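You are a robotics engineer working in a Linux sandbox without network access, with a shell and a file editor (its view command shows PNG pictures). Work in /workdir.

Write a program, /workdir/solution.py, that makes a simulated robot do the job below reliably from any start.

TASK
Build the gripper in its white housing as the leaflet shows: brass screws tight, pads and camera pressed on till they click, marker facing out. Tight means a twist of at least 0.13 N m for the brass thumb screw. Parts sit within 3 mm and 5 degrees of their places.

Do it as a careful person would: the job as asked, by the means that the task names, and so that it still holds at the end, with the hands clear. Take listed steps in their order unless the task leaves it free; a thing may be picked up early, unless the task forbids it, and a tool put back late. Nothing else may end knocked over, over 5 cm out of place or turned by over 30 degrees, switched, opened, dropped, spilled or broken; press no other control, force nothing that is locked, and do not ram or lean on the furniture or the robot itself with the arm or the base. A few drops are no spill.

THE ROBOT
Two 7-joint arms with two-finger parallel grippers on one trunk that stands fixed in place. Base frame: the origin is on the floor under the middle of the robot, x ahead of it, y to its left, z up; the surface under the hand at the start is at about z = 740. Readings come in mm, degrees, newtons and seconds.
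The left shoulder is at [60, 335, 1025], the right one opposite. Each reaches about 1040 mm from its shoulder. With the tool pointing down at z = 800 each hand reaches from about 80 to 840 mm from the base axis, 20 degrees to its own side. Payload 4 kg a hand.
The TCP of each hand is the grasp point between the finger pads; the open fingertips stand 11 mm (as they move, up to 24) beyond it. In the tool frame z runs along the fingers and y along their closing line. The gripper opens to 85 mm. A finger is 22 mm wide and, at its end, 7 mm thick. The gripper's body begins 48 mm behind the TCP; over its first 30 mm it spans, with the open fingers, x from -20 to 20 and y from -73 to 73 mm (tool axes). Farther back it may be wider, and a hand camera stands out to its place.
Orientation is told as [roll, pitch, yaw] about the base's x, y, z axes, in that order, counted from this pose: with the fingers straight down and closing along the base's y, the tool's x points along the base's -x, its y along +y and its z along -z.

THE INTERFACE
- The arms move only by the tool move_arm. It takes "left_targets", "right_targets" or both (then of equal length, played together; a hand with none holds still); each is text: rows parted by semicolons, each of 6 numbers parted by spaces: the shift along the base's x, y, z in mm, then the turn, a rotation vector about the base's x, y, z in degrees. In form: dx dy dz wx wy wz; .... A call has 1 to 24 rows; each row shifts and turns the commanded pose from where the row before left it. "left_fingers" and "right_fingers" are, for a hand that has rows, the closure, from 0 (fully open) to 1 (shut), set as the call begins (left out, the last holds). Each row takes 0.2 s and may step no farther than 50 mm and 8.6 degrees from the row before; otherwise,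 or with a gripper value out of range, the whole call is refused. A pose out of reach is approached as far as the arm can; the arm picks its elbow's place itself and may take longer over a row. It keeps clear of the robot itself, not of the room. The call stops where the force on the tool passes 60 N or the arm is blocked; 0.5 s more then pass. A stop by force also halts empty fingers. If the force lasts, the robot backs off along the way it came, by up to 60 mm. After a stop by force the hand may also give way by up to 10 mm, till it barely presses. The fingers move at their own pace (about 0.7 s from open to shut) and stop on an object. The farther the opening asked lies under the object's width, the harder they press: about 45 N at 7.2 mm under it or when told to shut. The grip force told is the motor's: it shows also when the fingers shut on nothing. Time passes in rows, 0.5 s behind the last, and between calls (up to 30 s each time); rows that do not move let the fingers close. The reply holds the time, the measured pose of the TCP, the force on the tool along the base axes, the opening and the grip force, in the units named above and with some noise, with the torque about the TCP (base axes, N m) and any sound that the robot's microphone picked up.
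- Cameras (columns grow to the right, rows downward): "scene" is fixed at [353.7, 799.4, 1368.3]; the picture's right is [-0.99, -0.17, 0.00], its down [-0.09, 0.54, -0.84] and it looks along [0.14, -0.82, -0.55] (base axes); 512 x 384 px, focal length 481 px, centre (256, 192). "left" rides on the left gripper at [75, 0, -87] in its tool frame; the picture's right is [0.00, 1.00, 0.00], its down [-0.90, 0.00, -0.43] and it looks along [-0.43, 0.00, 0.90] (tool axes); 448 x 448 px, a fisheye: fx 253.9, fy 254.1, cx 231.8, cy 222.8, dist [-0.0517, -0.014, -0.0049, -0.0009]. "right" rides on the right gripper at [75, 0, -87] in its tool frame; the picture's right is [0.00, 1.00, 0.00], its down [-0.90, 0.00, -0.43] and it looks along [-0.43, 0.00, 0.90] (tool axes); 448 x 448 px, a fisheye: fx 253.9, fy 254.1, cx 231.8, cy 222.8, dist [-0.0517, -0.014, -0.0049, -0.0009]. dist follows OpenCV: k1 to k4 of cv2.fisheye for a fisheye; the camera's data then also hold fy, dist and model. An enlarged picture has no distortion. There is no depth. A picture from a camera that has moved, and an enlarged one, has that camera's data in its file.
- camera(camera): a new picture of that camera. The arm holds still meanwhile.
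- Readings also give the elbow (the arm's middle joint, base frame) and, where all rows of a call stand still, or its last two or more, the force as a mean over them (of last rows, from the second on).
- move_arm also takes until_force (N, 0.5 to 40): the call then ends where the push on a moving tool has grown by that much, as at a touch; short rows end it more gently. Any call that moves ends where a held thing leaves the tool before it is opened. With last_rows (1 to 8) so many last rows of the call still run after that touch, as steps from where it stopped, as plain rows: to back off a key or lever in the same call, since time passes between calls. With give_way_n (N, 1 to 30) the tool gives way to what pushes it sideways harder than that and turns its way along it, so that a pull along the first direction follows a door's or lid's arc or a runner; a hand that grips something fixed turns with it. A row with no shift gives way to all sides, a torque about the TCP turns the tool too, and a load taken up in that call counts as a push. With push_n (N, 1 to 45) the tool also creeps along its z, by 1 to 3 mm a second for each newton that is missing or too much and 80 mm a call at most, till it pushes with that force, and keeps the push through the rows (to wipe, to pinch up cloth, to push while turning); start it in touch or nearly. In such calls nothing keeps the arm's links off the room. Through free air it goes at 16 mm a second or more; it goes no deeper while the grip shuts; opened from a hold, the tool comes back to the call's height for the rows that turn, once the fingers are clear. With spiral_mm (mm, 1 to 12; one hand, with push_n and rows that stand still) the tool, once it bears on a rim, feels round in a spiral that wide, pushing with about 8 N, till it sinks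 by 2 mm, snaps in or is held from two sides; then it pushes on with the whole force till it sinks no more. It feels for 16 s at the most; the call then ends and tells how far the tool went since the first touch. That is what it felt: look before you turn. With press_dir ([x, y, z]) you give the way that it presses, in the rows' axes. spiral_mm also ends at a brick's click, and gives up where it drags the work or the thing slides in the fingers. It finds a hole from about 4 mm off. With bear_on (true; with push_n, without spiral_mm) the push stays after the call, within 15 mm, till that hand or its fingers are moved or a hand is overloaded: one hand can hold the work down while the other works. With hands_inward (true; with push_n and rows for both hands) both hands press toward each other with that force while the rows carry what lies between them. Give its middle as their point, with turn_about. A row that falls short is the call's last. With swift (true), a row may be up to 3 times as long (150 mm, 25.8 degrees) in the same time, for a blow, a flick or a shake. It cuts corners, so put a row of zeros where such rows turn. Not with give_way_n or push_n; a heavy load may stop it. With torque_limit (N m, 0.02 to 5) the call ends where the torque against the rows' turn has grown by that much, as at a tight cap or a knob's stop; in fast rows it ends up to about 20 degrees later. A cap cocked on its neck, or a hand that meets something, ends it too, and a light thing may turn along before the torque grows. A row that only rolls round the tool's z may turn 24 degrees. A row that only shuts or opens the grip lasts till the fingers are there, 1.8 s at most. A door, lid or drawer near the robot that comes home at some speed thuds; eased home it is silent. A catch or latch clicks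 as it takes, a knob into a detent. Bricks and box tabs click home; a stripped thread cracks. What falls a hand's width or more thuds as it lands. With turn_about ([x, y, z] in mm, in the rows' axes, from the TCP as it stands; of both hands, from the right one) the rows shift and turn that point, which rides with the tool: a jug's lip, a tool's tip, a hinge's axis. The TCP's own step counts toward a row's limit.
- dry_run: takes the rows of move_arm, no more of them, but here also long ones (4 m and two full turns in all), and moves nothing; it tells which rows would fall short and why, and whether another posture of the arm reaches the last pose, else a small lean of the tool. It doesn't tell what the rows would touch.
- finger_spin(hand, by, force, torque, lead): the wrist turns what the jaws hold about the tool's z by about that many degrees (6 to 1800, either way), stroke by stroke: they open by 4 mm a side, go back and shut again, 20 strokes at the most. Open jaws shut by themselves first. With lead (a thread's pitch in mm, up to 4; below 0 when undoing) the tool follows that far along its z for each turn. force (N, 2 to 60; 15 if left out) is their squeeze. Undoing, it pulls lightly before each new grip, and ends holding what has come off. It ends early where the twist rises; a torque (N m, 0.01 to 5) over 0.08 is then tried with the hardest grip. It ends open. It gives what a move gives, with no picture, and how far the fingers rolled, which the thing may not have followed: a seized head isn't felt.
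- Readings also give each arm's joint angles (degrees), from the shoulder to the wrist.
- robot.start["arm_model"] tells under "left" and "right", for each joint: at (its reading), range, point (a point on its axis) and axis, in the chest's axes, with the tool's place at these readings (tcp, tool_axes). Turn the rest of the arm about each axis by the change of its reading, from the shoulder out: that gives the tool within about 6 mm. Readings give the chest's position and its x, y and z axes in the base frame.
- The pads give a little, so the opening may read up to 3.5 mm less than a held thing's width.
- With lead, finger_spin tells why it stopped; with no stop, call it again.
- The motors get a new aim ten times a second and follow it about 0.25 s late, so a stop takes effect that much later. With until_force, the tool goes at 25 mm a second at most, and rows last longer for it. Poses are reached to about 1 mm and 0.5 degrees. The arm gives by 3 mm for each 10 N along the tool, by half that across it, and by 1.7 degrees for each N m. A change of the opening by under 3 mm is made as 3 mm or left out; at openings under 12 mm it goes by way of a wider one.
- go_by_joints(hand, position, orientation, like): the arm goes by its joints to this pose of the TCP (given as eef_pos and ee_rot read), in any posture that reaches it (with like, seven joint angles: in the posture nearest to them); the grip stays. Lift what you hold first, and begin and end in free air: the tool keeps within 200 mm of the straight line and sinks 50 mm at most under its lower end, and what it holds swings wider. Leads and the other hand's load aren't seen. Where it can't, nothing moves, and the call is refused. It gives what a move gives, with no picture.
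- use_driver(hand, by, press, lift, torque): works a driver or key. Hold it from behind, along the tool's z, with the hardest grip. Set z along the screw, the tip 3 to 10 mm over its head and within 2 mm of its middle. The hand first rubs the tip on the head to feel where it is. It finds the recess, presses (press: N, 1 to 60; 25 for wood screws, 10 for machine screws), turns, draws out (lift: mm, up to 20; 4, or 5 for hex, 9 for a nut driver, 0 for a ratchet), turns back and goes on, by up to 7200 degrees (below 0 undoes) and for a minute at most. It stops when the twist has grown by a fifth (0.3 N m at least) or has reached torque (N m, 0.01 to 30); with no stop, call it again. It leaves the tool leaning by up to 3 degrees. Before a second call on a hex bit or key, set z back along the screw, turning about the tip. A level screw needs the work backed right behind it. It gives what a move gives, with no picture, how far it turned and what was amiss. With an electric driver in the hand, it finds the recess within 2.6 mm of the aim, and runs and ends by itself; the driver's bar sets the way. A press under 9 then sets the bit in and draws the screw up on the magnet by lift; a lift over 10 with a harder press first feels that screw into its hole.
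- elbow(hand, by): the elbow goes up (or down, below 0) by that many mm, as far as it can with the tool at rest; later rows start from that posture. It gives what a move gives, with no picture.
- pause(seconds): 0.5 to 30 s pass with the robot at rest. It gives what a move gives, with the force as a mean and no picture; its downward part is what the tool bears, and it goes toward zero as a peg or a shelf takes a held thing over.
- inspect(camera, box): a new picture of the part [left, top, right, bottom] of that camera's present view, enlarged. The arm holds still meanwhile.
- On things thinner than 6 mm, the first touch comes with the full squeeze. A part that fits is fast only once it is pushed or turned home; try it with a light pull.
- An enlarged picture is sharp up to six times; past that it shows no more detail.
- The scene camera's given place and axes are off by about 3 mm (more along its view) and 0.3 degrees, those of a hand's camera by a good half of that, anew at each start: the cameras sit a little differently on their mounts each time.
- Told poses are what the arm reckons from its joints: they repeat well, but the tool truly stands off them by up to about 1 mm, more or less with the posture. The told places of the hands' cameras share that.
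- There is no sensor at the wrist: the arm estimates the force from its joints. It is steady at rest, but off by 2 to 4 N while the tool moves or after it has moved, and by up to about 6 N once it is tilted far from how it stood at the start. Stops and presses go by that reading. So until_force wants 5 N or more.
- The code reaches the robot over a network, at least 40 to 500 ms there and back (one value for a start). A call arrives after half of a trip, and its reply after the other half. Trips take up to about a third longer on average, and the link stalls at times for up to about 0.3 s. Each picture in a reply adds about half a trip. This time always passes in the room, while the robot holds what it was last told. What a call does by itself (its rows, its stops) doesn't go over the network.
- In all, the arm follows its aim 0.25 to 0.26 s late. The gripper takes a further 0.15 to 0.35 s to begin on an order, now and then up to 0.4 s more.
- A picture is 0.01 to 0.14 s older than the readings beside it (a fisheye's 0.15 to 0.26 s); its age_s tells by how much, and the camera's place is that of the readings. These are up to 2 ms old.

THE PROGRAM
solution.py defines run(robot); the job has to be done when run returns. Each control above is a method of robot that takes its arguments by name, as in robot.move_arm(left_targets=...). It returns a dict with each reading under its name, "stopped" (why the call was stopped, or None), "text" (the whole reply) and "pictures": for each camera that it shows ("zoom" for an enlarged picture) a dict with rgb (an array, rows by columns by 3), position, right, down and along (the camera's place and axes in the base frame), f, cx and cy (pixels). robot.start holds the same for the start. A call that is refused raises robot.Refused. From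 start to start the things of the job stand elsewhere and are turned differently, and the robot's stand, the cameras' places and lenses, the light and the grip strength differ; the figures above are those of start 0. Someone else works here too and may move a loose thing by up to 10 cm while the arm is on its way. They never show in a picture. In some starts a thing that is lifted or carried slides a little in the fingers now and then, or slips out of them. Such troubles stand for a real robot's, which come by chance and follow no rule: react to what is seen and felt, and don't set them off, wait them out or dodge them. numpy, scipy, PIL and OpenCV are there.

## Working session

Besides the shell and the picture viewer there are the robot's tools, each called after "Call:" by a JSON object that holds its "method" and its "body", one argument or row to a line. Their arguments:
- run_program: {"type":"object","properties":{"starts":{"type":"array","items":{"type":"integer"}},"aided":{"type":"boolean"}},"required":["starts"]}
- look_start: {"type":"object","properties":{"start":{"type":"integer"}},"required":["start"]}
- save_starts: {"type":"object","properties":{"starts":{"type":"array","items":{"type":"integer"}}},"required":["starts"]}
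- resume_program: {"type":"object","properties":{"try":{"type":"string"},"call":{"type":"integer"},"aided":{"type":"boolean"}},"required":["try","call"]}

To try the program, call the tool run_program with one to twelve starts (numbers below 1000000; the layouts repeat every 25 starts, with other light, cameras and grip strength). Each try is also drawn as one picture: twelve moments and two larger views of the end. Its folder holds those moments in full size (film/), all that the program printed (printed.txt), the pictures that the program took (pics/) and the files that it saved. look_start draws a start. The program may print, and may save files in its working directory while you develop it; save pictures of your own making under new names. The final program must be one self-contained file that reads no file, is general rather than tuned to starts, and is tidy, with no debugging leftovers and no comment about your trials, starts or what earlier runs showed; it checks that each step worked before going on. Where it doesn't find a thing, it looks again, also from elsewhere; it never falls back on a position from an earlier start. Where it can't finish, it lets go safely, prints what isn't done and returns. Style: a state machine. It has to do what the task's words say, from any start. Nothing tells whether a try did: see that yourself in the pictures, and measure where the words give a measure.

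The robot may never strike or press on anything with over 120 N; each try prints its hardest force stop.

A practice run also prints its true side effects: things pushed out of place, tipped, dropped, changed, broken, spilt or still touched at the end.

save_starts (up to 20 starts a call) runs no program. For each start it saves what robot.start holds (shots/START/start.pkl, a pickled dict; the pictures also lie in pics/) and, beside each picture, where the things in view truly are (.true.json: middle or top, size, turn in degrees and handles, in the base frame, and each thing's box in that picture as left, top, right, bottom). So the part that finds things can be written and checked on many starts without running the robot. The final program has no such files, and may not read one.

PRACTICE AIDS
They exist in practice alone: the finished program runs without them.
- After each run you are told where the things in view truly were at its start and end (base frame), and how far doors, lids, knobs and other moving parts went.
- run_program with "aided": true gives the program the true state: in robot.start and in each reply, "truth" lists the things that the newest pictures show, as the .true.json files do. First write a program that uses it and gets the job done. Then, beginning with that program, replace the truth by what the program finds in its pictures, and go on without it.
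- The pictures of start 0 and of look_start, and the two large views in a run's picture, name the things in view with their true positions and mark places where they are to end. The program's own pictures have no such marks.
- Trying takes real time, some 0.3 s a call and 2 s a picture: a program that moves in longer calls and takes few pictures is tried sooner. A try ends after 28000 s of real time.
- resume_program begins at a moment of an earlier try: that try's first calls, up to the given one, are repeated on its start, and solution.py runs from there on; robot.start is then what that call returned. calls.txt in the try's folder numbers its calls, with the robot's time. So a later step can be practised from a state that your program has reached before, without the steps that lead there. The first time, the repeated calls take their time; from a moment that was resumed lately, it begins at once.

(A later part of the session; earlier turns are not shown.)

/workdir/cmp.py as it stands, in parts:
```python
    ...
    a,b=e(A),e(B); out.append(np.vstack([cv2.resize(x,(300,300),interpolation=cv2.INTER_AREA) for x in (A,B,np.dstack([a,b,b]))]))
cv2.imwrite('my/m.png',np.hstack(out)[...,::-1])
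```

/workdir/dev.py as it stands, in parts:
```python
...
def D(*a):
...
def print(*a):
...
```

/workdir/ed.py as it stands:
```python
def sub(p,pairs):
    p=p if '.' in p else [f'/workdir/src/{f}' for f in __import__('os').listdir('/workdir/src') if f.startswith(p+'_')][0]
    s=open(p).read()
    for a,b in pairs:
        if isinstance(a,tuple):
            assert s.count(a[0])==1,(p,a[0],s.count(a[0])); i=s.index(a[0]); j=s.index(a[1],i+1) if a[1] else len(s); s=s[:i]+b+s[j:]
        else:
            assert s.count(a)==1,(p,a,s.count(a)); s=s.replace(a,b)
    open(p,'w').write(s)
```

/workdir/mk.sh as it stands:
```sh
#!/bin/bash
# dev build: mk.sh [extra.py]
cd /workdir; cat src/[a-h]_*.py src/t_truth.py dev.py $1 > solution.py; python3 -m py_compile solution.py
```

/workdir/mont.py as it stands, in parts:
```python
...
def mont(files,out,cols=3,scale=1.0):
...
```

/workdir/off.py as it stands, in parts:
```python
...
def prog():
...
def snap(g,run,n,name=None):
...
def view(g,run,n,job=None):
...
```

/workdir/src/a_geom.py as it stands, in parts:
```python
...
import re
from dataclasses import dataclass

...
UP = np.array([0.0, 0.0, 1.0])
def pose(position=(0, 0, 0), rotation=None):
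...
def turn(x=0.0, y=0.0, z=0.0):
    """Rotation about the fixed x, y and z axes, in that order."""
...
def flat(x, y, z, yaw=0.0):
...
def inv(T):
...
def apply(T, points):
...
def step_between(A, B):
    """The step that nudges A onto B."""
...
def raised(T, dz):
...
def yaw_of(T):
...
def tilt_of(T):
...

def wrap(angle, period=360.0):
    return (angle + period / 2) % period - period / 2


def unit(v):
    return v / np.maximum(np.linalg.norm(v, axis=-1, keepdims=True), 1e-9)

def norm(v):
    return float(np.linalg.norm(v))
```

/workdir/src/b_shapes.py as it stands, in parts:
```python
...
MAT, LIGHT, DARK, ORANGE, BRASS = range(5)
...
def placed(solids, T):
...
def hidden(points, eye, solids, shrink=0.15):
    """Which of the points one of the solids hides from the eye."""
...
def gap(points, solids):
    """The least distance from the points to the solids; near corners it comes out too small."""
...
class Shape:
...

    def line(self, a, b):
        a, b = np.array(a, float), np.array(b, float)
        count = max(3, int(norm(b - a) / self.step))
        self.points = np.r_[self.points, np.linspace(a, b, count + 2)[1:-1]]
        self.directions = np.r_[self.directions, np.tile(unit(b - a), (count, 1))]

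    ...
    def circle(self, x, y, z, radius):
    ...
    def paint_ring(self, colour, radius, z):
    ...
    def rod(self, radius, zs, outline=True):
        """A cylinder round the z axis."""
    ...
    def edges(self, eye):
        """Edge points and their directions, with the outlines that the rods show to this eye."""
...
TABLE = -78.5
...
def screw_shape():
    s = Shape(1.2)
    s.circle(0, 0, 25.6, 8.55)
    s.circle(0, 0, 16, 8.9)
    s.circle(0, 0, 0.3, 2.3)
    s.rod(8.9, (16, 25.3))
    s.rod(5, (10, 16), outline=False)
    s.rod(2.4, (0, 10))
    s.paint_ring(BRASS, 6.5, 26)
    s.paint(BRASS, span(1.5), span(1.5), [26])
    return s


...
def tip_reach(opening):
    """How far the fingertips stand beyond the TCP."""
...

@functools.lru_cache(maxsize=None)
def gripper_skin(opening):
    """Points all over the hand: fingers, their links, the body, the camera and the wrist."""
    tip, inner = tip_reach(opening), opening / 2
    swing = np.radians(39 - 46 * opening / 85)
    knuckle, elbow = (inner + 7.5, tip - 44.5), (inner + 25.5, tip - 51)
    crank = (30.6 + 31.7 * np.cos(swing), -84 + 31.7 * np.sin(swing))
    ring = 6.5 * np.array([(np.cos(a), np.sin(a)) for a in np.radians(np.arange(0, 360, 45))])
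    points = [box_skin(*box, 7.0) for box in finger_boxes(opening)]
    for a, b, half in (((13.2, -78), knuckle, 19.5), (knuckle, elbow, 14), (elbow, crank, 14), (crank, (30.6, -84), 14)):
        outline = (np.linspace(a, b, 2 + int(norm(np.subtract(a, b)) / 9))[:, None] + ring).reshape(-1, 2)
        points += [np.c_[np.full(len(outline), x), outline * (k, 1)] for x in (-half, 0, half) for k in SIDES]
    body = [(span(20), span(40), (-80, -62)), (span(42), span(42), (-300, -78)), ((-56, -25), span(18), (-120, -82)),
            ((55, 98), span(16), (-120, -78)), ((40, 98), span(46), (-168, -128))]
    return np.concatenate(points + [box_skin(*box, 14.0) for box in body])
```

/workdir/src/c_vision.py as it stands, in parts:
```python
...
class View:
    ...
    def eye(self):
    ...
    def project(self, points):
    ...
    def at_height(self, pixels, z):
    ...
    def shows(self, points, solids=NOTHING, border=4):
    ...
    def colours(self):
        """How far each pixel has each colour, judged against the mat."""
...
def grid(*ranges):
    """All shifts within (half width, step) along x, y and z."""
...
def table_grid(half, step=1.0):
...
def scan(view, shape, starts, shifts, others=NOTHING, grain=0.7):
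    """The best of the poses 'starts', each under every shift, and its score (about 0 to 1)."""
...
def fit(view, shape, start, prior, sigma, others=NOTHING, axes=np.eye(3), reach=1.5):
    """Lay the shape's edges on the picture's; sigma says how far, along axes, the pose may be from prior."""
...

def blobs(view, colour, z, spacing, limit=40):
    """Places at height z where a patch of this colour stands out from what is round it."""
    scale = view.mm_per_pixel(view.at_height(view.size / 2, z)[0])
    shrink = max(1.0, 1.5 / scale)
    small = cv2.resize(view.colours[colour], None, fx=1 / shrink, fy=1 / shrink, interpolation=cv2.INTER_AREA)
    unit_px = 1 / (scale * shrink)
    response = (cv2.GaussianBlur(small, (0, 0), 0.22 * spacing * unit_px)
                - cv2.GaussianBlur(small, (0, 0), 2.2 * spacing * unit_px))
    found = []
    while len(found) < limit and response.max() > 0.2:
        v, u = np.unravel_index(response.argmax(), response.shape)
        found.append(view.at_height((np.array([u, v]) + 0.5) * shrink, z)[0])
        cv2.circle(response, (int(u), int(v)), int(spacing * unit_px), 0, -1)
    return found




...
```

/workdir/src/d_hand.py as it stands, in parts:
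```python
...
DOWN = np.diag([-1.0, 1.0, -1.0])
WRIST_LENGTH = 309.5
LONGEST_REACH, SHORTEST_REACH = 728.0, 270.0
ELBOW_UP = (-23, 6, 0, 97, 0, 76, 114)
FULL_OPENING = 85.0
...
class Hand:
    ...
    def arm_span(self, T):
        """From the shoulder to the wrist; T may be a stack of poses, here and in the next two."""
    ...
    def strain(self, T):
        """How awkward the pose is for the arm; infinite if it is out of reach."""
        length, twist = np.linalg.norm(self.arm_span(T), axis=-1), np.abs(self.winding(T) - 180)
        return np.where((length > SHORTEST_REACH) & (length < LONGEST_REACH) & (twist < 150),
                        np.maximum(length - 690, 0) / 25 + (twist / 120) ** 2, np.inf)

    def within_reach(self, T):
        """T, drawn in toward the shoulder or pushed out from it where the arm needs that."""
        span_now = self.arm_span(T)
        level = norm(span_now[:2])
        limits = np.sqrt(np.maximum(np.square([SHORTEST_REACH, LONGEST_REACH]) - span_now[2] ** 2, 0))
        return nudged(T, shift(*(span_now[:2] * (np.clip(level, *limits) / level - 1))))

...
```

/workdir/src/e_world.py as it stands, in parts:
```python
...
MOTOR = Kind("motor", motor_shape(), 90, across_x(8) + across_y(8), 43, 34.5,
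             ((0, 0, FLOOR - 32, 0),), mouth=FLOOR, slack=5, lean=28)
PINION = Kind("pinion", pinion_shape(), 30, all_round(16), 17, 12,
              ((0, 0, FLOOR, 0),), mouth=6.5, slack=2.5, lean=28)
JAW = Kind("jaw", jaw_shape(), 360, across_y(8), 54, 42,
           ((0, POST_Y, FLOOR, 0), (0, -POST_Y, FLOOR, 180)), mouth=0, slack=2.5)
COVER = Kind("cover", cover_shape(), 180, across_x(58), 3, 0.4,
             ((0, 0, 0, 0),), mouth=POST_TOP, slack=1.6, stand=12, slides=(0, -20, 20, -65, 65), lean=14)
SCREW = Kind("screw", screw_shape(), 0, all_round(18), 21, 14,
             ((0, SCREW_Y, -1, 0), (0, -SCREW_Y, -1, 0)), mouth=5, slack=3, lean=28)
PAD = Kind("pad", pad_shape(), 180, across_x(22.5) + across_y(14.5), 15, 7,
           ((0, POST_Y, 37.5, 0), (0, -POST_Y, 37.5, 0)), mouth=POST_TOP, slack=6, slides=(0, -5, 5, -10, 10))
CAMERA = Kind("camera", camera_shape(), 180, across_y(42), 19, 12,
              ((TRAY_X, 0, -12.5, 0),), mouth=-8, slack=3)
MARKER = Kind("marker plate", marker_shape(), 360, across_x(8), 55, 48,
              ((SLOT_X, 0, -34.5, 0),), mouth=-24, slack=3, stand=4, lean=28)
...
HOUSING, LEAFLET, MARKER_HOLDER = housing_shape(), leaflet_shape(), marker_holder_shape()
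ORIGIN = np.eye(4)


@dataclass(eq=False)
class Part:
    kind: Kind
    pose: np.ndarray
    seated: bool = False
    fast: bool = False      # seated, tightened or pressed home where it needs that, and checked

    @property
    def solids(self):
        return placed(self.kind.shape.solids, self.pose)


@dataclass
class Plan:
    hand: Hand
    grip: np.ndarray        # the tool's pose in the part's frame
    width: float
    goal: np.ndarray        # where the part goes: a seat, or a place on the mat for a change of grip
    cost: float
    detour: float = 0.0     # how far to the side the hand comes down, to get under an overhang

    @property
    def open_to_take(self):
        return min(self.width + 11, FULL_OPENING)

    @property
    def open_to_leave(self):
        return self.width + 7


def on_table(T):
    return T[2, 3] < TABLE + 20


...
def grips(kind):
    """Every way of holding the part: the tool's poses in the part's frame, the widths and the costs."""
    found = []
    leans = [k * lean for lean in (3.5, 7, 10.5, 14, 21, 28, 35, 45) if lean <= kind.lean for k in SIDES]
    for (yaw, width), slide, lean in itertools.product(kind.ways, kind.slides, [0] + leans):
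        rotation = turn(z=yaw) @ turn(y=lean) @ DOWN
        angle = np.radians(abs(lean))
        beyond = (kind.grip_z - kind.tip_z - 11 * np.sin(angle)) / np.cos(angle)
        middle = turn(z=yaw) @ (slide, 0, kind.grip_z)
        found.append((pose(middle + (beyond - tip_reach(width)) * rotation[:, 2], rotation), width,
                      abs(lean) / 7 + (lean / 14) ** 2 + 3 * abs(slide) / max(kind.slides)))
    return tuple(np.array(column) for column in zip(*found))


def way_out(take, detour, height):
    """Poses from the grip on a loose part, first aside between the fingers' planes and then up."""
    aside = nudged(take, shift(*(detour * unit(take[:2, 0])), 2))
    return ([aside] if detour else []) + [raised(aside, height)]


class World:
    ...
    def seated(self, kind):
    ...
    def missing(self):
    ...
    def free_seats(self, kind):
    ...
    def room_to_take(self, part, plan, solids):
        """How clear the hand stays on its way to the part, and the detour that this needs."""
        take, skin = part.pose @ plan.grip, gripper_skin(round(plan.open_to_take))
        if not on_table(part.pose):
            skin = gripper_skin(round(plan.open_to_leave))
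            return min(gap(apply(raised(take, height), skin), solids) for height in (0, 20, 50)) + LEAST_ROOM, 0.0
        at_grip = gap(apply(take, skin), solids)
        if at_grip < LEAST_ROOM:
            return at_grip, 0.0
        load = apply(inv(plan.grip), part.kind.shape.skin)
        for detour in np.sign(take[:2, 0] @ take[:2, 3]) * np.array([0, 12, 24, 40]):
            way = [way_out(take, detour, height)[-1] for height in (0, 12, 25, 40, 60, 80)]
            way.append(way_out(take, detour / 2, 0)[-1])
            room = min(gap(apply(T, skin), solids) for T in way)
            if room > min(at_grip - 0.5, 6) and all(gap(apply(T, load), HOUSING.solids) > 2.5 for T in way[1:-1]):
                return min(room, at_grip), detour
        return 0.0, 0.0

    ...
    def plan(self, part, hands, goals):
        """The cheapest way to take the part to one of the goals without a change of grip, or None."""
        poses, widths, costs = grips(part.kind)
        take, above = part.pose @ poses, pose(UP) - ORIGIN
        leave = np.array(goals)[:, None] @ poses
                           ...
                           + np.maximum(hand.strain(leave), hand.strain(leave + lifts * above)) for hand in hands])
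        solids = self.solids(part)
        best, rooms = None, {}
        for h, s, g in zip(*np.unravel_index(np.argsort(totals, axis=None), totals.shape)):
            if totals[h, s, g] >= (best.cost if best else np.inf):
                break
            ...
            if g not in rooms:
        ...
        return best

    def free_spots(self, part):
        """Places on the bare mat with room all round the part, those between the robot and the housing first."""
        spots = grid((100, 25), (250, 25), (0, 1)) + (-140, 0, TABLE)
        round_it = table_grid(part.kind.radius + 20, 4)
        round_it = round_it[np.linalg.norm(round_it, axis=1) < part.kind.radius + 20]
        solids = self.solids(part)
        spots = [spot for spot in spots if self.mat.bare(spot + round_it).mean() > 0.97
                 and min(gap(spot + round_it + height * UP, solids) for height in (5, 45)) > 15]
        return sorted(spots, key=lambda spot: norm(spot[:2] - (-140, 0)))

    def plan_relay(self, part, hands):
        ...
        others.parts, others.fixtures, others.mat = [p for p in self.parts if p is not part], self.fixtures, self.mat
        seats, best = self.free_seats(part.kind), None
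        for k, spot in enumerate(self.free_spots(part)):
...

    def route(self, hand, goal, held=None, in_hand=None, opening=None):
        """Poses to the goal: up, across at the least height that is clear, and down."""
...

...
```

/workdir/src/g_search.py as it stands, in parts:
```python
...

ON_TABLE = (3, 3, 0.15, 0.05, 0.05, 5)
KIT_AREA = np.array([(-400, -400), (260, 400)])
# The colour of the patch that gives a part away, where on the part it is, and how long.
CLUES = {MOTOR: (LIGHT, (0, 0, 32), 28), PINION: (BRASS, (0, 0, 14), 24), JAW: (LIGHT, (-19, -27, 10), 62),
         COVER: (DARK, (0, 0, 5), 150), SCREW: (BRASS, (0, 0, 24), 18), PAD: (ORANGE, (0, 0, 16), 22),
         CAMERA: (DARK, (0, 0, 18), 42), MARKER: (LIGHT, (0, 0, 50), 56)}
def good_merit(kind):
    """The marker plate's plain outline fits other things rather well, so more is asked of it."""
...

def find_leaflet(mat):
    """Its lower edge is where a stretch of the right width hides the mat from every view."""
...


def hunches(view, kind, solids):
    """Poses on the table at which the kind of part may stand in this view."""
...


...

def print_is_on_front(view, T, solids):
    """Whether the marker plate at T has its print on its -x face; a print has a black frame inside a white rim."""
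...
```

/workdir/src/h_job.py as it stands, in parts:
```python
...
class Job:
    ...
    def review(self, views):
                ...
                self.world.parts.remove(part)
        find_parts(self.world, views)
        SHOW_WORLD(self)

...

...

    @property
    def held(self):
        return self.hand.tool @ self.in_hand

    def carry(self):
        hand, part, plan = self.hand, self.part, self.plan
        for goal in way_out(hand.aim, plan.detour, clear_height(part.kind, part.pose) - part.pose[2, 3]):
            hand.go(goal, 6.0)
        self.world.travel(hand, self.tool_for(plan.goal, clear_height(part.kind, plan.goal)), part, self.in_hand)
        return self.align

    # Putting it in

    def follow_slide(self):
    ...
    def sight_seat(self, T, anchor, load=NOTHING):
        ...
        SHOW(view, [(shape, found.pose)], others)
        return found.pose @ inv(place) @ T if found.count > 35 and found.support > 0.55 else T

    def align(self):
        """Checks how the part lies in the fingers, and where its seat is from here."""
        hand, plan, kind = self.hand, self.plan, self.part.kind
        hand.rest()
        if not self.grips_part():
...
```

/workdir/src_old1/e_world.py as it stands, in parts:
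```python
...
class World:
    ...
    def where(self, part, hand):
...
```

```bash
cd /workdir && python3 - <<'E'
from ed import sub
sub('b',[
("""    def line(self, a, b):
""","""    @property
    def middle(self):
        return (self.skin.min(axis=0) + self.skin.max(axis=0)) / 2

    @property
    def radius(self):
        return np.linalg.norm(self.skin - self.middle, axis=1).max()

    def heights(self, T):
        return apply(T, self.skin)[:, 2]

    def line(self, a, b):
"""),
("""    s.circle(0, 0, 0.3, 2.3)
    s.rod(8.9, (16, 25.3))
    s.rod(5, (10, 16), outline=False)
    s.rod(2.4, (0, 10))
""","""    s.circle(0, 0, 10, 5)
    s.rod(8.9, (16, 25.3))
    s.rod(5, (10, 16))
    s.rod(2.4, (1, 10))
    s.rod(1.3, (0, 1), outline=False)
    s.paint_ring(BRASS, 8.9, 21)
    s.paint_ring(BRASS, 2.4, 5)
"""),
])
sub('c',[
("""def blobs(view,""",'''def outline_match(view, shape, T, others):
    """How much the patch of mat that the shape would hide and the patch that is hidden have in common."""
    middle = view.at_height(view.project(apply(T, shape.middle)), TABLE)[0]
    points = middle + table_grid(1.5 * shape.radius, shape.radius / 20)
    points = points[view.shows(points, others)]
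    solids = placed(shape.solids, T)
    points = points[hidden(points, view.eye, solids, shrink=-4)]
    u, v = np.round(view.project(points)).astype(int).T
    covered, expected = view.colours[MAT][v, u] < 0.5, hidden(points, view.eye, solids, shrink=0)
    return (np.sum(covered & expected) + 5) / (np.sum(covered | expected) + 10)


def blobs(view,'''),
("    return found\n\n\n\n\nclass MatMap","    return found\n\n\nclass MatMap"),
])
sub('d',[
("WRIST_LENGTH = 309.5\n","UPPER_ARM, FOREARM, WRIST_LENGTH = 420.8, 314.4, 309.5\n"),
(("        length, twist = np.linalg.norm(self.arm_span(T)","    def within_reach"),
'''        length = np.linalg.norm(self.arm_span(T), axis=-1)
        ahead = unit(self.arm_span(T))
        across = unit(np.cross(UP, ahead))
        droop = np.arccos(np.clip((length ** 2 + FOREARM ** 2 - UPPER_ARM ** 2) / (2 * length * FOREARM), -1, 1))[..., None]
        forearm = ahead * np.cos(droop) + np.cross(across, ahead) * np.sin(droop)
        hinge = np.cross(forearm, T[..., :3, 2])
        hinge = unit(np.where(angle_between(hinge, across)[..., None] < 90, hinge, -hinge) + 0.2 * across)
        bend, twist = angle_between(forearm, T[..., :3, 2]), angle_between(-hinge, T[..., :3, 1])
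        return np.where((length > SHORTEST_REACH) & (length < LONGEST_REACH) & (twist < 150) & (bend < 112),
                        np.maximum(length - 690, 0) / 25 + (twist / 120) ** 2 + np.maximum(bend - 100, 0) / 5, np.inf)

'''),
])
sub('a',[
("def norm(v):","""def angle_between(a, b):
    return np.degrees(np.arccos(np.clip((unit(a) * unit(b)).sum(axis=-1), -1, 1)))


def norm(v):"""),
("import dataclass","import dataclass, field"),
("""def wrap(angle, period=360.0):
    return (angle + period / 2) % period - period / 2


""",""),
])
sub('e',[
("""    @property
    def radius(self):
        return np.linalg.norm(self.shape.skin[:, :2], axis=1).max()

""",""),
("""ORIGIN = np.eye(4)

""",'''ORIGIN = np.eye(4)


@dataclass(frozen=True)
class Fallen:
    """What it takes to pick up a part that no longer stands as it was laid out."""
    turns: tuple            # (about x, about y) for each way it may lie
    faces: tuple            # (yaw, width, half length, bottom, top) for each pair of faces to grip
    rim: float              # in its seat, all that is round it lies lower than this


FALLEN = {
    MOTOR: Fallen(((0, 90),), ((0, 8, 0, 33.5, 48),), 33),
    PINION: Fallen(((0, 90), (0, 180)), ((0, 16, 0, 11, 20), (0, 28, 0, 0, 10)), 11),
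    JAW: Fallen(((180, -73), (-90, 0), (90, 67)), ((0, 8, 8, 12, 64), (90, 16, 4, 12, 64)), 34),
    COVER: Fallen(((0, 0),), ((90, 58, 20, 0, 5),), -0.5),
    SCREW: Fallen(((0, 65), (0, 90), (0, 180)), ((0, 18, 0, 16, 25.5),), 7.5),
    PAD: Fallen(((0, 90), (90, 0), (0, 180)), ((0, 14.5, 11, 0, 22), (90, 22.5, 7, 0, 22)), 0),
    CAMERA: Fallen(((0, 90), (90, 0), (0, 180)), ((0, 42, 11, 0, 25), (90, 22, 21, 0, 25)), 7),
    MARKER: Fallen(((0, 90), (0, -90), (0, 0)), ((0, 46, 4, 0, 60), (90, 8, 23, 20, 60)), 42),
}


def lying(kind, rotation, level=TABLE):
    """The pose in which the part, so turned, rests at this level with its middle over the origin."""
    T = pose(-rotation @ kind.shape.middle, rotation)
    return raised(T, level - kind.shape.heights(T).min())


def ways_to_lie(kind, level=TABLE):
    return [lying(kind, turn(*angles), level) for angles in ((0, 0), *FALLEN[kind].turns)]

'''),
("""    fast: bool = False      # seated, tightened or pressed home where it needs that, and checked
""","""    fast: bool = False      # seated, tightened or pressed home where it needs that, and checked
    examined: bool = False  # seen from all sides since it last moved
    failed: list = field(default_factory=list)      # plans that went wrong

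    @property
    def middle(self):
        return apply(self.pose, self.kind.shape.middle)
"""),
(("def on_table(T):","@functools.lru_cache(maxsize=None)\ndef grips"),
'''def on_table(kind, T):
    return kind.shape.heights(T).min() < TABLE + 20


def upright(kind, T):
    """Whether the part stands so that one of its usual grips will do."""
    return tilt_of(T) < 20 and T[2, 3] + kind.tip_z > TABLE + 3


def clear_height(kind, T):
    """The height of the part's origin at which it hovers over this pose."""
    return max(kind.mouth, 0) + 18 if tilt_of(T) < 20 and not on_table(kind, T) else T[2, 3] + 22


'''),
('"""Every way of holding the part: the','"""The usual ways of holding the part: the'),
("def way_out(",'''@functools.lru_cache(maxsize=None)
def slanted_grips(kind, floors):
    """The same for a part that is turned on its way; each floor (up, level) is one that it rests on, in its frame."""
    found = []
    for (yaw, width, half, bottom, top), flip in itertools.product(FALLEN[kind].faces, (0, 180)):
        face = (grid((half, 1.5), (0, 1), ((top - bottom) / 2, 1)) + (top + bottom) / 2 * UP) @ turn(z=yaw).T
        widest = np.abs(kind.shape.skin @ turn(z=yaw)[:, 1]).max()
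        bounds = np.array(floors + (((*UP, bottom),) if widest > width / 2 + 1 else ()))
        skin = gripper_skin(round(min(width + 11, FULL_OPENING)))
        for lean in range(-180, 180, 5):
            rotation = turn(z=yaw + flip) @ turn(y=lean) @ DOWN
            leans = angle_between(np.array(floors)[:, :3], -rotation[:, 2])
            if leans.max() > 60:
                continue
            places = face.mean(axis=0) + grid((35, 1), (0, 1), (40, 1)) @ rotation.T
            lowest = (skin @ rotation.T @ bounds[:, :3].T - np.where(skin[:, 2:] > -30, 1.5, 8)).min(axis=0)
            places = places[(places @ bounds[:, :3].T + lowest > bounds[:, 3]).all(axis=1)]
            local = (face - places[:, None]) @ rotation[:, ::2] - (0, tip_reach(width) - 15)
            touched = (np.abs(local) < (10, 14)).all(axis=2)[..., None]
            count = np.maximum(touched.sum(axis=1), 1)
            centre = (local * touched).sum(axis=1) / count
            spread = np.sqrt((((local - centre[:, None]) ** 2 * touched).sum(axis=1) / count).sum(axis=1))
            off_centre = np.linalg.norm(centre - (0, 6), axis=1) + np.linalg.norm(centre - local.mean(axis=1), axis=1)
            costs = np.where(spread > 1.5, 8 / np.maximum(spread, 1) + off_centre / 20, np.inf)
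            if np.isfinite(costs).any():
                found.append((pose(places[costs.argmin()], rotation), width, costs.min() + np.sum(leans / 20 + (leans / 30) ** 2)))
    return tuple(np.array(column) for column in zip(*found))


def grips_for(kind, start, goal):
    if upright(kind, start) and upright(kind, goal):
        return grips(kind)
    floors = [(*T[2, :3], kind.shape.heights(T).min() - T[2, 3]) if on_table(kind, T) or tilt_of(T) > 20
              else (*UP, FALLEN[kind].rim) for T in (start, goal)]
    return slanted_grips(kind, tuple(map(tuple, np.round(floors, 2))))


def way_out('''),
("        if not on_table(part.pose):\n","        if not on_table(part.kind, part.pose):\n"),
("""        poses, widths, costs = grips(part.kind)
        take,""","""        options = grips_for(part.kind, part.pose, goals[0])
        if not options:
            return None
        poses, widths, costs = options
        take,"""),
("""        solids = self.solids(part)
        best, rooms = None, {}
""","""        for failed in part.failed:
            alike = (poses[:, :3, :3] * failed.grip[:3, :3]).sum(axis=(1, 2)) > 2.85
            totals[[hand is failed.hand for hand in hands]] += 4 * alike
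        solids = self.solids(part)
        best, rooms = None, {}
"""),
("""        round_it = table_grid(part.kind.radius + 20, 4)
        round_it = round_it[np.linalg.norm(round_it, axis=1) < part.kind.radius + 20]
""","""        round_it = table_grid(part.kind.shape.radius + 15, 4)
        round_it = round_it[np.linalg.norm(round_it, axis=1) < part.kind.shape.radius + 15]
"""),
("spots = grid((100, 25), (250, 25), (0, 1)) + (-140, 0, TABLE)","spots = grid((100, 25), (250, 25), (0, 1)) + (-140, 0, TABLE)"),
("        return sorted(spots, key=lambda spot: norm(spot[:2] - (-140, 0)))","        return sorted((spot[:2] for spot in spots), key=lambda spot: norm(spot - (-140, 0)))"),
(("        seats, best = self.free_seats(part.kind), None","    def route("),
'''        kind, seats, best = part.kind, self.free_seats(part.kind), None
        for k, spot in enumerate(self.free_spots(part)[:24:2]):
            for rest, yaw in itertools.product(ways_to_lie(kind), np.arange(0, 360, 30)):
                if tilt_of(rest) > max(tilt_of(part.pose), 0) + 20 or tilt_of(rest) > 120:
                    continue
                first = self.plan(part, hands, [flat(*spot, 0, yaw) @ rest])
                second = first and others.plan(Part(kind, first.goal), hands, seats)
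                if second:
                    first.cost += second.cost + 12 * (kind is SCREW and upright(kind, rest))
                    best = first if not best or first.cost < best.cost else best
            if best and (best.cost < 6 + tilt_of(part.pose) / 5 or k > 3):
                break
        return best

    def place_to_put(self, part, hand, in_hand):
        """Where the held part can be set down just as it is held, or None."""
        rest, skin = lying(part.kind, (hand.tool @ in_hand)[:3, :3]), gripper_skin(round(hand.opening + 8))
        for spot, yaw in itertools.product(self.free_spots(part), (0, -30, 30, -60, 60, -90, 90)):
            goal = flat(*spot, 0, yaw) @ rest
            tool = goal @ inv(in_hand)
            if np.isfinite(hand.strain(np.array([tool, raised(tool, 30)]))).all() and gap(apply(tool, skin), self.solids(part)) > 12:
                return goal

'''),
])
E
grep -n "wrap(" src/*.py; grep -n "kind.radius\|on_table(" src/[f-h]*.py
```

```text
src/h_job.py:187:        opening = plan.open_to_take if on_table(part.pose) else plan.open_to_leave
src/h_job.py:245:        if free.support > found.support + 0.15 and (kind.radius > 20 or found.support < 0.28):
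src/h_job.py:271:        if on_table(plan.goal):
src/h_job.py:305:        part.pose, part.seated, self.in_hand = plan.goal, not on_table(plan.goal), None
src/h_job.py:426:            hand.rise(max(clear_height(part.kind, self.plan.goal) - self.held[2, 3], 5) if not on_table(self.held) else 22)
```

```bash
cd /workdir && python3 - <<'E'
from ed import sub
sub('e',[
("COVER: Fallen(((0, 0),),","COVER: Fallen((),"),
("Fallen(((0, 90), (0, -90), (0, 0)),","Fallen(((0, 90), (0, -90)),"),
("max(tilt_of(part.pose), 0) + 20 or tilt_of(rest) > 120","min(tilt_of(part.pose) + 30, 120)"),
])
sub('g',[
("ON_TABLE = (3, 3, 0.15, 0.05, 0.05, 5)\n",""),
("def find_leaflet(mat):",'''def leeway(kind, T):
    """How far a part that rests at about T may be from there."""
    return (3, 3, 0.15, 0.05, 0.05, 5 if kind.period else 0.05) if tilt_of(T) < 1 else (3, 3, 0.6, 2, 2, 5)


def find_leaflet(mat):'''),
(("def hunches(","def print_is_on_front"),
'''def hunches(view, kind, rest, solids):
    """Poses at which the kind of part may be in this view, lying as 'rest' does."""
    colour, spot, length = CLUES[kind]
    period = kind.period
    if tilt_of(rest) > 1:
        colour, spot, length = DARK if kind is MOTOR else colour, kind.shape.middle, 1.8 * kind.shape.radius
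        period = 360 if tilt_of(rest) < 179 else period
    spot = apply(rest, spot)
    turns = np.arange(0, period or 1, min(300 / length, period / 5) or 1)
    area = KIT_AREA if on_table(kind, rest) else HOUSING_TOP
    for blob in blobs(view, colour, spot[2], min(length, 30 + length / 5)):
        if (area[0] < blob[:2]).all() and (blob[:2] < area[1]).all() and view.shows(blob[None], solids)[0]:
            starts = [flat(*(blob - turn(z=yaw) @ spot), yaw) @ rest for yaw in turns]
            score, T = scan(view, kind.shape, starts, table_grid(0.45 * length, 1 + length / 100), solids, grain=1.0)
            if score > 0.6:
                yield T


def merit(view, kind, T, solids):
    """How well the view bears out the part at about T, and the pose that it fits there."""
    found = fit(view, kind.shape, T, T, leeway(kind, T), solids, reach=2.0)
    score, _ = scan(view, kind.shape, [found.pose], table_grid(0), solids)
    return (score + found.support) / 2, found.pose


def verdict(views, kind, T, solids):
    """The same over all the views that show the place, and how well the outline matches; None if none does."""
    views = [view for view in views if view.shows(apply(T, kind.shape.skin), solids).mean() > 0.7]
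    if views:
        worths, poses = zip(*(merit(view, kind, T, solids) for view in views))
        outline = np.mean([outline_match(view, kind.shape, T, solids) for view, T in zip(views, poses)])
        return (max(worths) + np.median(worths)) / 2, poses[np.argmax(worths)], outline


def find_parts(world, views, fallen=False):
    """Adds the missing parts that the views show; the plainer shapes come later and take what is left."""
    for kind in dict.fromkeys(world.missing()):
        rests = [flat(0, 0, TABLE + kind.stand)]
        if fallen:
            rests += ways_to_lie(kind)[0 if kind.stand else 1:] + ways_to_lie(kind, 5 * len(world.seated(COVER)))
        solids, tried, candidates = world.solids(MARKER_HOLDER if kind is MARKER else None), [], []
        for view, rest in itertools.product(views, rests):
            for T in hunches(view, kind, rest, solids):
                if all(norm(step_between(A, B) / (3, 3, 3, 7, 7, 7)) > 1 for A in kind.alike(T) for B in tried):
                    tried.append(T)
                    candidates.append(verdict(views, kind, merit(view, kind, T, solids)[1], solids))
        for worth, T, outline in sorted(filter(None, candidates), key=lambda one: -one[0] - fallen * one[2]):
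            core = apply(T, 0.6 * kind.shape.skin + 0.4 * kind.shape.middle)
            clear = gap(np.r_[core, apply(T, kind.shape.skin)], world.solids(MARKER_HOLDER)) > -1
            D('cand', kind.name, worth, outline, T[:3, 3], tilt_of(T), yaw_of(T), clear, kind in world.missing())
            if (worth > good_merit(kind) or fallen and worth + outline > 1.4) and clear and kind in world.missing():
                world.parts.append(Part(kind, T))
                if kind is MARKER and abs(T[2, 3] - rests[0][2, 3]) < 1.5 and upright(kind, T):
                    world.fixtures[MARKER_HOLDER] = T


'''),
("KIT_AREA = np.array([(-400, -400), (260, 400)])","KIT_AREA, HOUSING_TOP = np.array([[(-400, -400), (260, 400)], [(-45, -90), (60, 90)]])"),
])
E
cat > t5.py <<'E'
"""t5.py run snapcall kind n1,n2 n3,n4 ...: all-rest search offline"""
import off,sys,time,numpy as np,cv2
g=off.prog(); np.set_printoptions(precision=2,suppress=True,linewidth=170)
run=sys.argv[1]
def DD(*a):
    if a[0]=='cand' and a[1]==K.name and a[2]+a[3]>0.9: print('  ',*[np.round(x,2) if isinstance(x,(np.ndarray,float)) else x for x in a[2:]])
g['D']=DD; K=g[sys.argv[3]]; F=[]
for grp in sys.argv[4:]:
    job=off.snap(g,run,int(sys.argv[2])); W=job.world
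    ns=[int(n) for n in grp.split(',')]; V=[off.view(g,run,n) for n in ns]
    W.parts=[p for p in W.parts if p.kind is not K or p.seated]
    W.missing=lambda: [K]*(len(K.seats)-sum(p.kind is K for p in W.parts))
    t=time.time(); print(grp); n0=len(W.parts); g['find_parts'](W,V,True); print('   %.1f s'%(time.time()-t))
    for n,v in zip(ns,V):
        im=cv2.resize(v.rgb,None,fx=2,fy=2,interpolation=cv2.INTER_CUBIC)
        for p in W.parts[n0:]:
            pts,_=v.edges(K.shape,p.pose,W.solids(p))
            for u,w in v.project(g['apply'](p.pose,pts))*2+0.5: cv2.circle(im,(int(u*8),int(w*8)),14,(255,0,255),-1,cv2.LINE_AA,3)
        f=f'my/o{n}.png'; cv2.imwrite(f,im[...,::-1]); F.append(f)
from mont import mont
mont(F,'my/m.png',4,0.4)
E
./mk.sh && python3 t5.py 022_start2 200 SCREW 200 215,218 222,226 237 248 251,254,257
```

```text
200
   0.77 0.89 [-104.66  -37.78  -78.38] 0.01 -0.0 True True
   0.63 0.77 [-107.36  -17.49  -78.15] 60.77 -91.84 False True
   0.58 0.75 [-108.61  -36.33  -50.71] 176.46 174.27 False True
   0.48 0.69 [-115.04  -17.64  -70.23] 87.98 -97.79 False True
   0.3 s
215,218
   0.74 0.79 [-80.43 -66.06 -77.58] 64.67 -51.27 True True
   0.65 0.79 [-83.09 -66.44 -69.71] 94.85 134.75 False True
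   0.62 0.78 [-82.97 -66.19 -69.76] 94.13 138.37 False True
   0.65 0.7 [-71.5  -77.79 -53.36] 174.05 -176.85 False True
   0.65 0.66 [-66.82 -76.66 -53.18] 175.97 176.88 False True
   0.58 0.65 [-70.55 -78.02 -78.52] 0.01 -0.0 False True
   0.53 0.57 [-75.39 -77.03 -78.54] 0.0 0.0 False True
   0.59 0.5 [-7.78 -1.25  4.93] 0.01 0.0 False True
   0.56 0.5 [-2.51 -1.2  29.96] 173.37 -177.68 False True
   1.7 s
222,226
   0.76 0.9 [-81.24 -66.48 -76.92] 65.39 -54.66 True True
   0.74 0.9 [-81.15 -66.24 -76.52] 65.55 -60.56 False True
   0.58 0.82 [-67.6  -82.3  -78.65] 0.01 -0.01 False True
   0.5 0.82 [-80.38 -65.56 -70.76] 79.15 -39.63 False True
   0.53 0.74 [-69.27 -80.41 -52.76] 173.6 -175.45 False True
   0.6 s
237
   0.76 0.86 [-71.38 -63.95 -78.56] 65.3 -88.09 True True
   0.59 0.79 [-67.96 -80.32 -78.46] 0.01 0.0 False True
   0.54 0.73 [-70.29 -77.08 -52.91] 166.73 -177.45 False True
   0.45 0.64 [-87.56 -91.28 -70.01] 91.85 -146.52 False True
   0.5 s
248
   0.6 0.84 [-69.13 -64.68 -72.65] 87.92 -165.48 True True
   0.55 0.79 [-70.67 -64.71 -77.58] 61.43 -88.22 False True
   0.48 0.77 [-71.55 -85.33 -53.21] 173.76 159.84 False True
   0.44 0.74 [-66.48 -83.27 -78.57] 0.0 0.0 False True
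   0.5 s
251,254,257
   0.8 0.74 [-68.49 -64.03 -70.11] 88.74 -92.97 True True
   0.71 0.67 [-69.43 -86.24 -53.19] 173.35 -177.25 False True
   0.62 0.73 [-68.27 -63.43 -77.02] 66.51 -95.97 False True
   0.6 0.74 [-68.34 -63.35 -77.1 ] 66.58 -93.48 False True
   0.52 0.69 [-58.39 -96.5  -77.13] 64.08 132.58 False True
   0.59 0.61 [-69.34 -79.33 -53.4 ] 173.57 -168.72 False True
   0.62 0.57 [-66.15 -83.69 -53.25] 171.55 -179.89 False True
   0.56 0.6 [-68.98 -83.35 -78.49] 0.0 0.0 False True
   0.58 0.57 [-71.17 -78.14 -78.54] 0.01 -0.0 False True
   0.63 0.5 [-2.63 -2.19 29.83] 176.95 158.84 False True
   0.54 0.59 [-71.55 -85.91 -78.53] 0.0 -0.0 False True
   0.49 0.5 [17.46  1.45  6.02] 67.71 -175.66 False True
   0.46 0.5 [-9.41  5.14  4.93] 0.0 0.0 True True
   0.45 0.5 [-3.88 -5.94  4.93] 0.0 -0.0 False True
   0.41 0.5 [14.47  5.44  6.21] 65.33 -153.03 False True
   3.4 s
```

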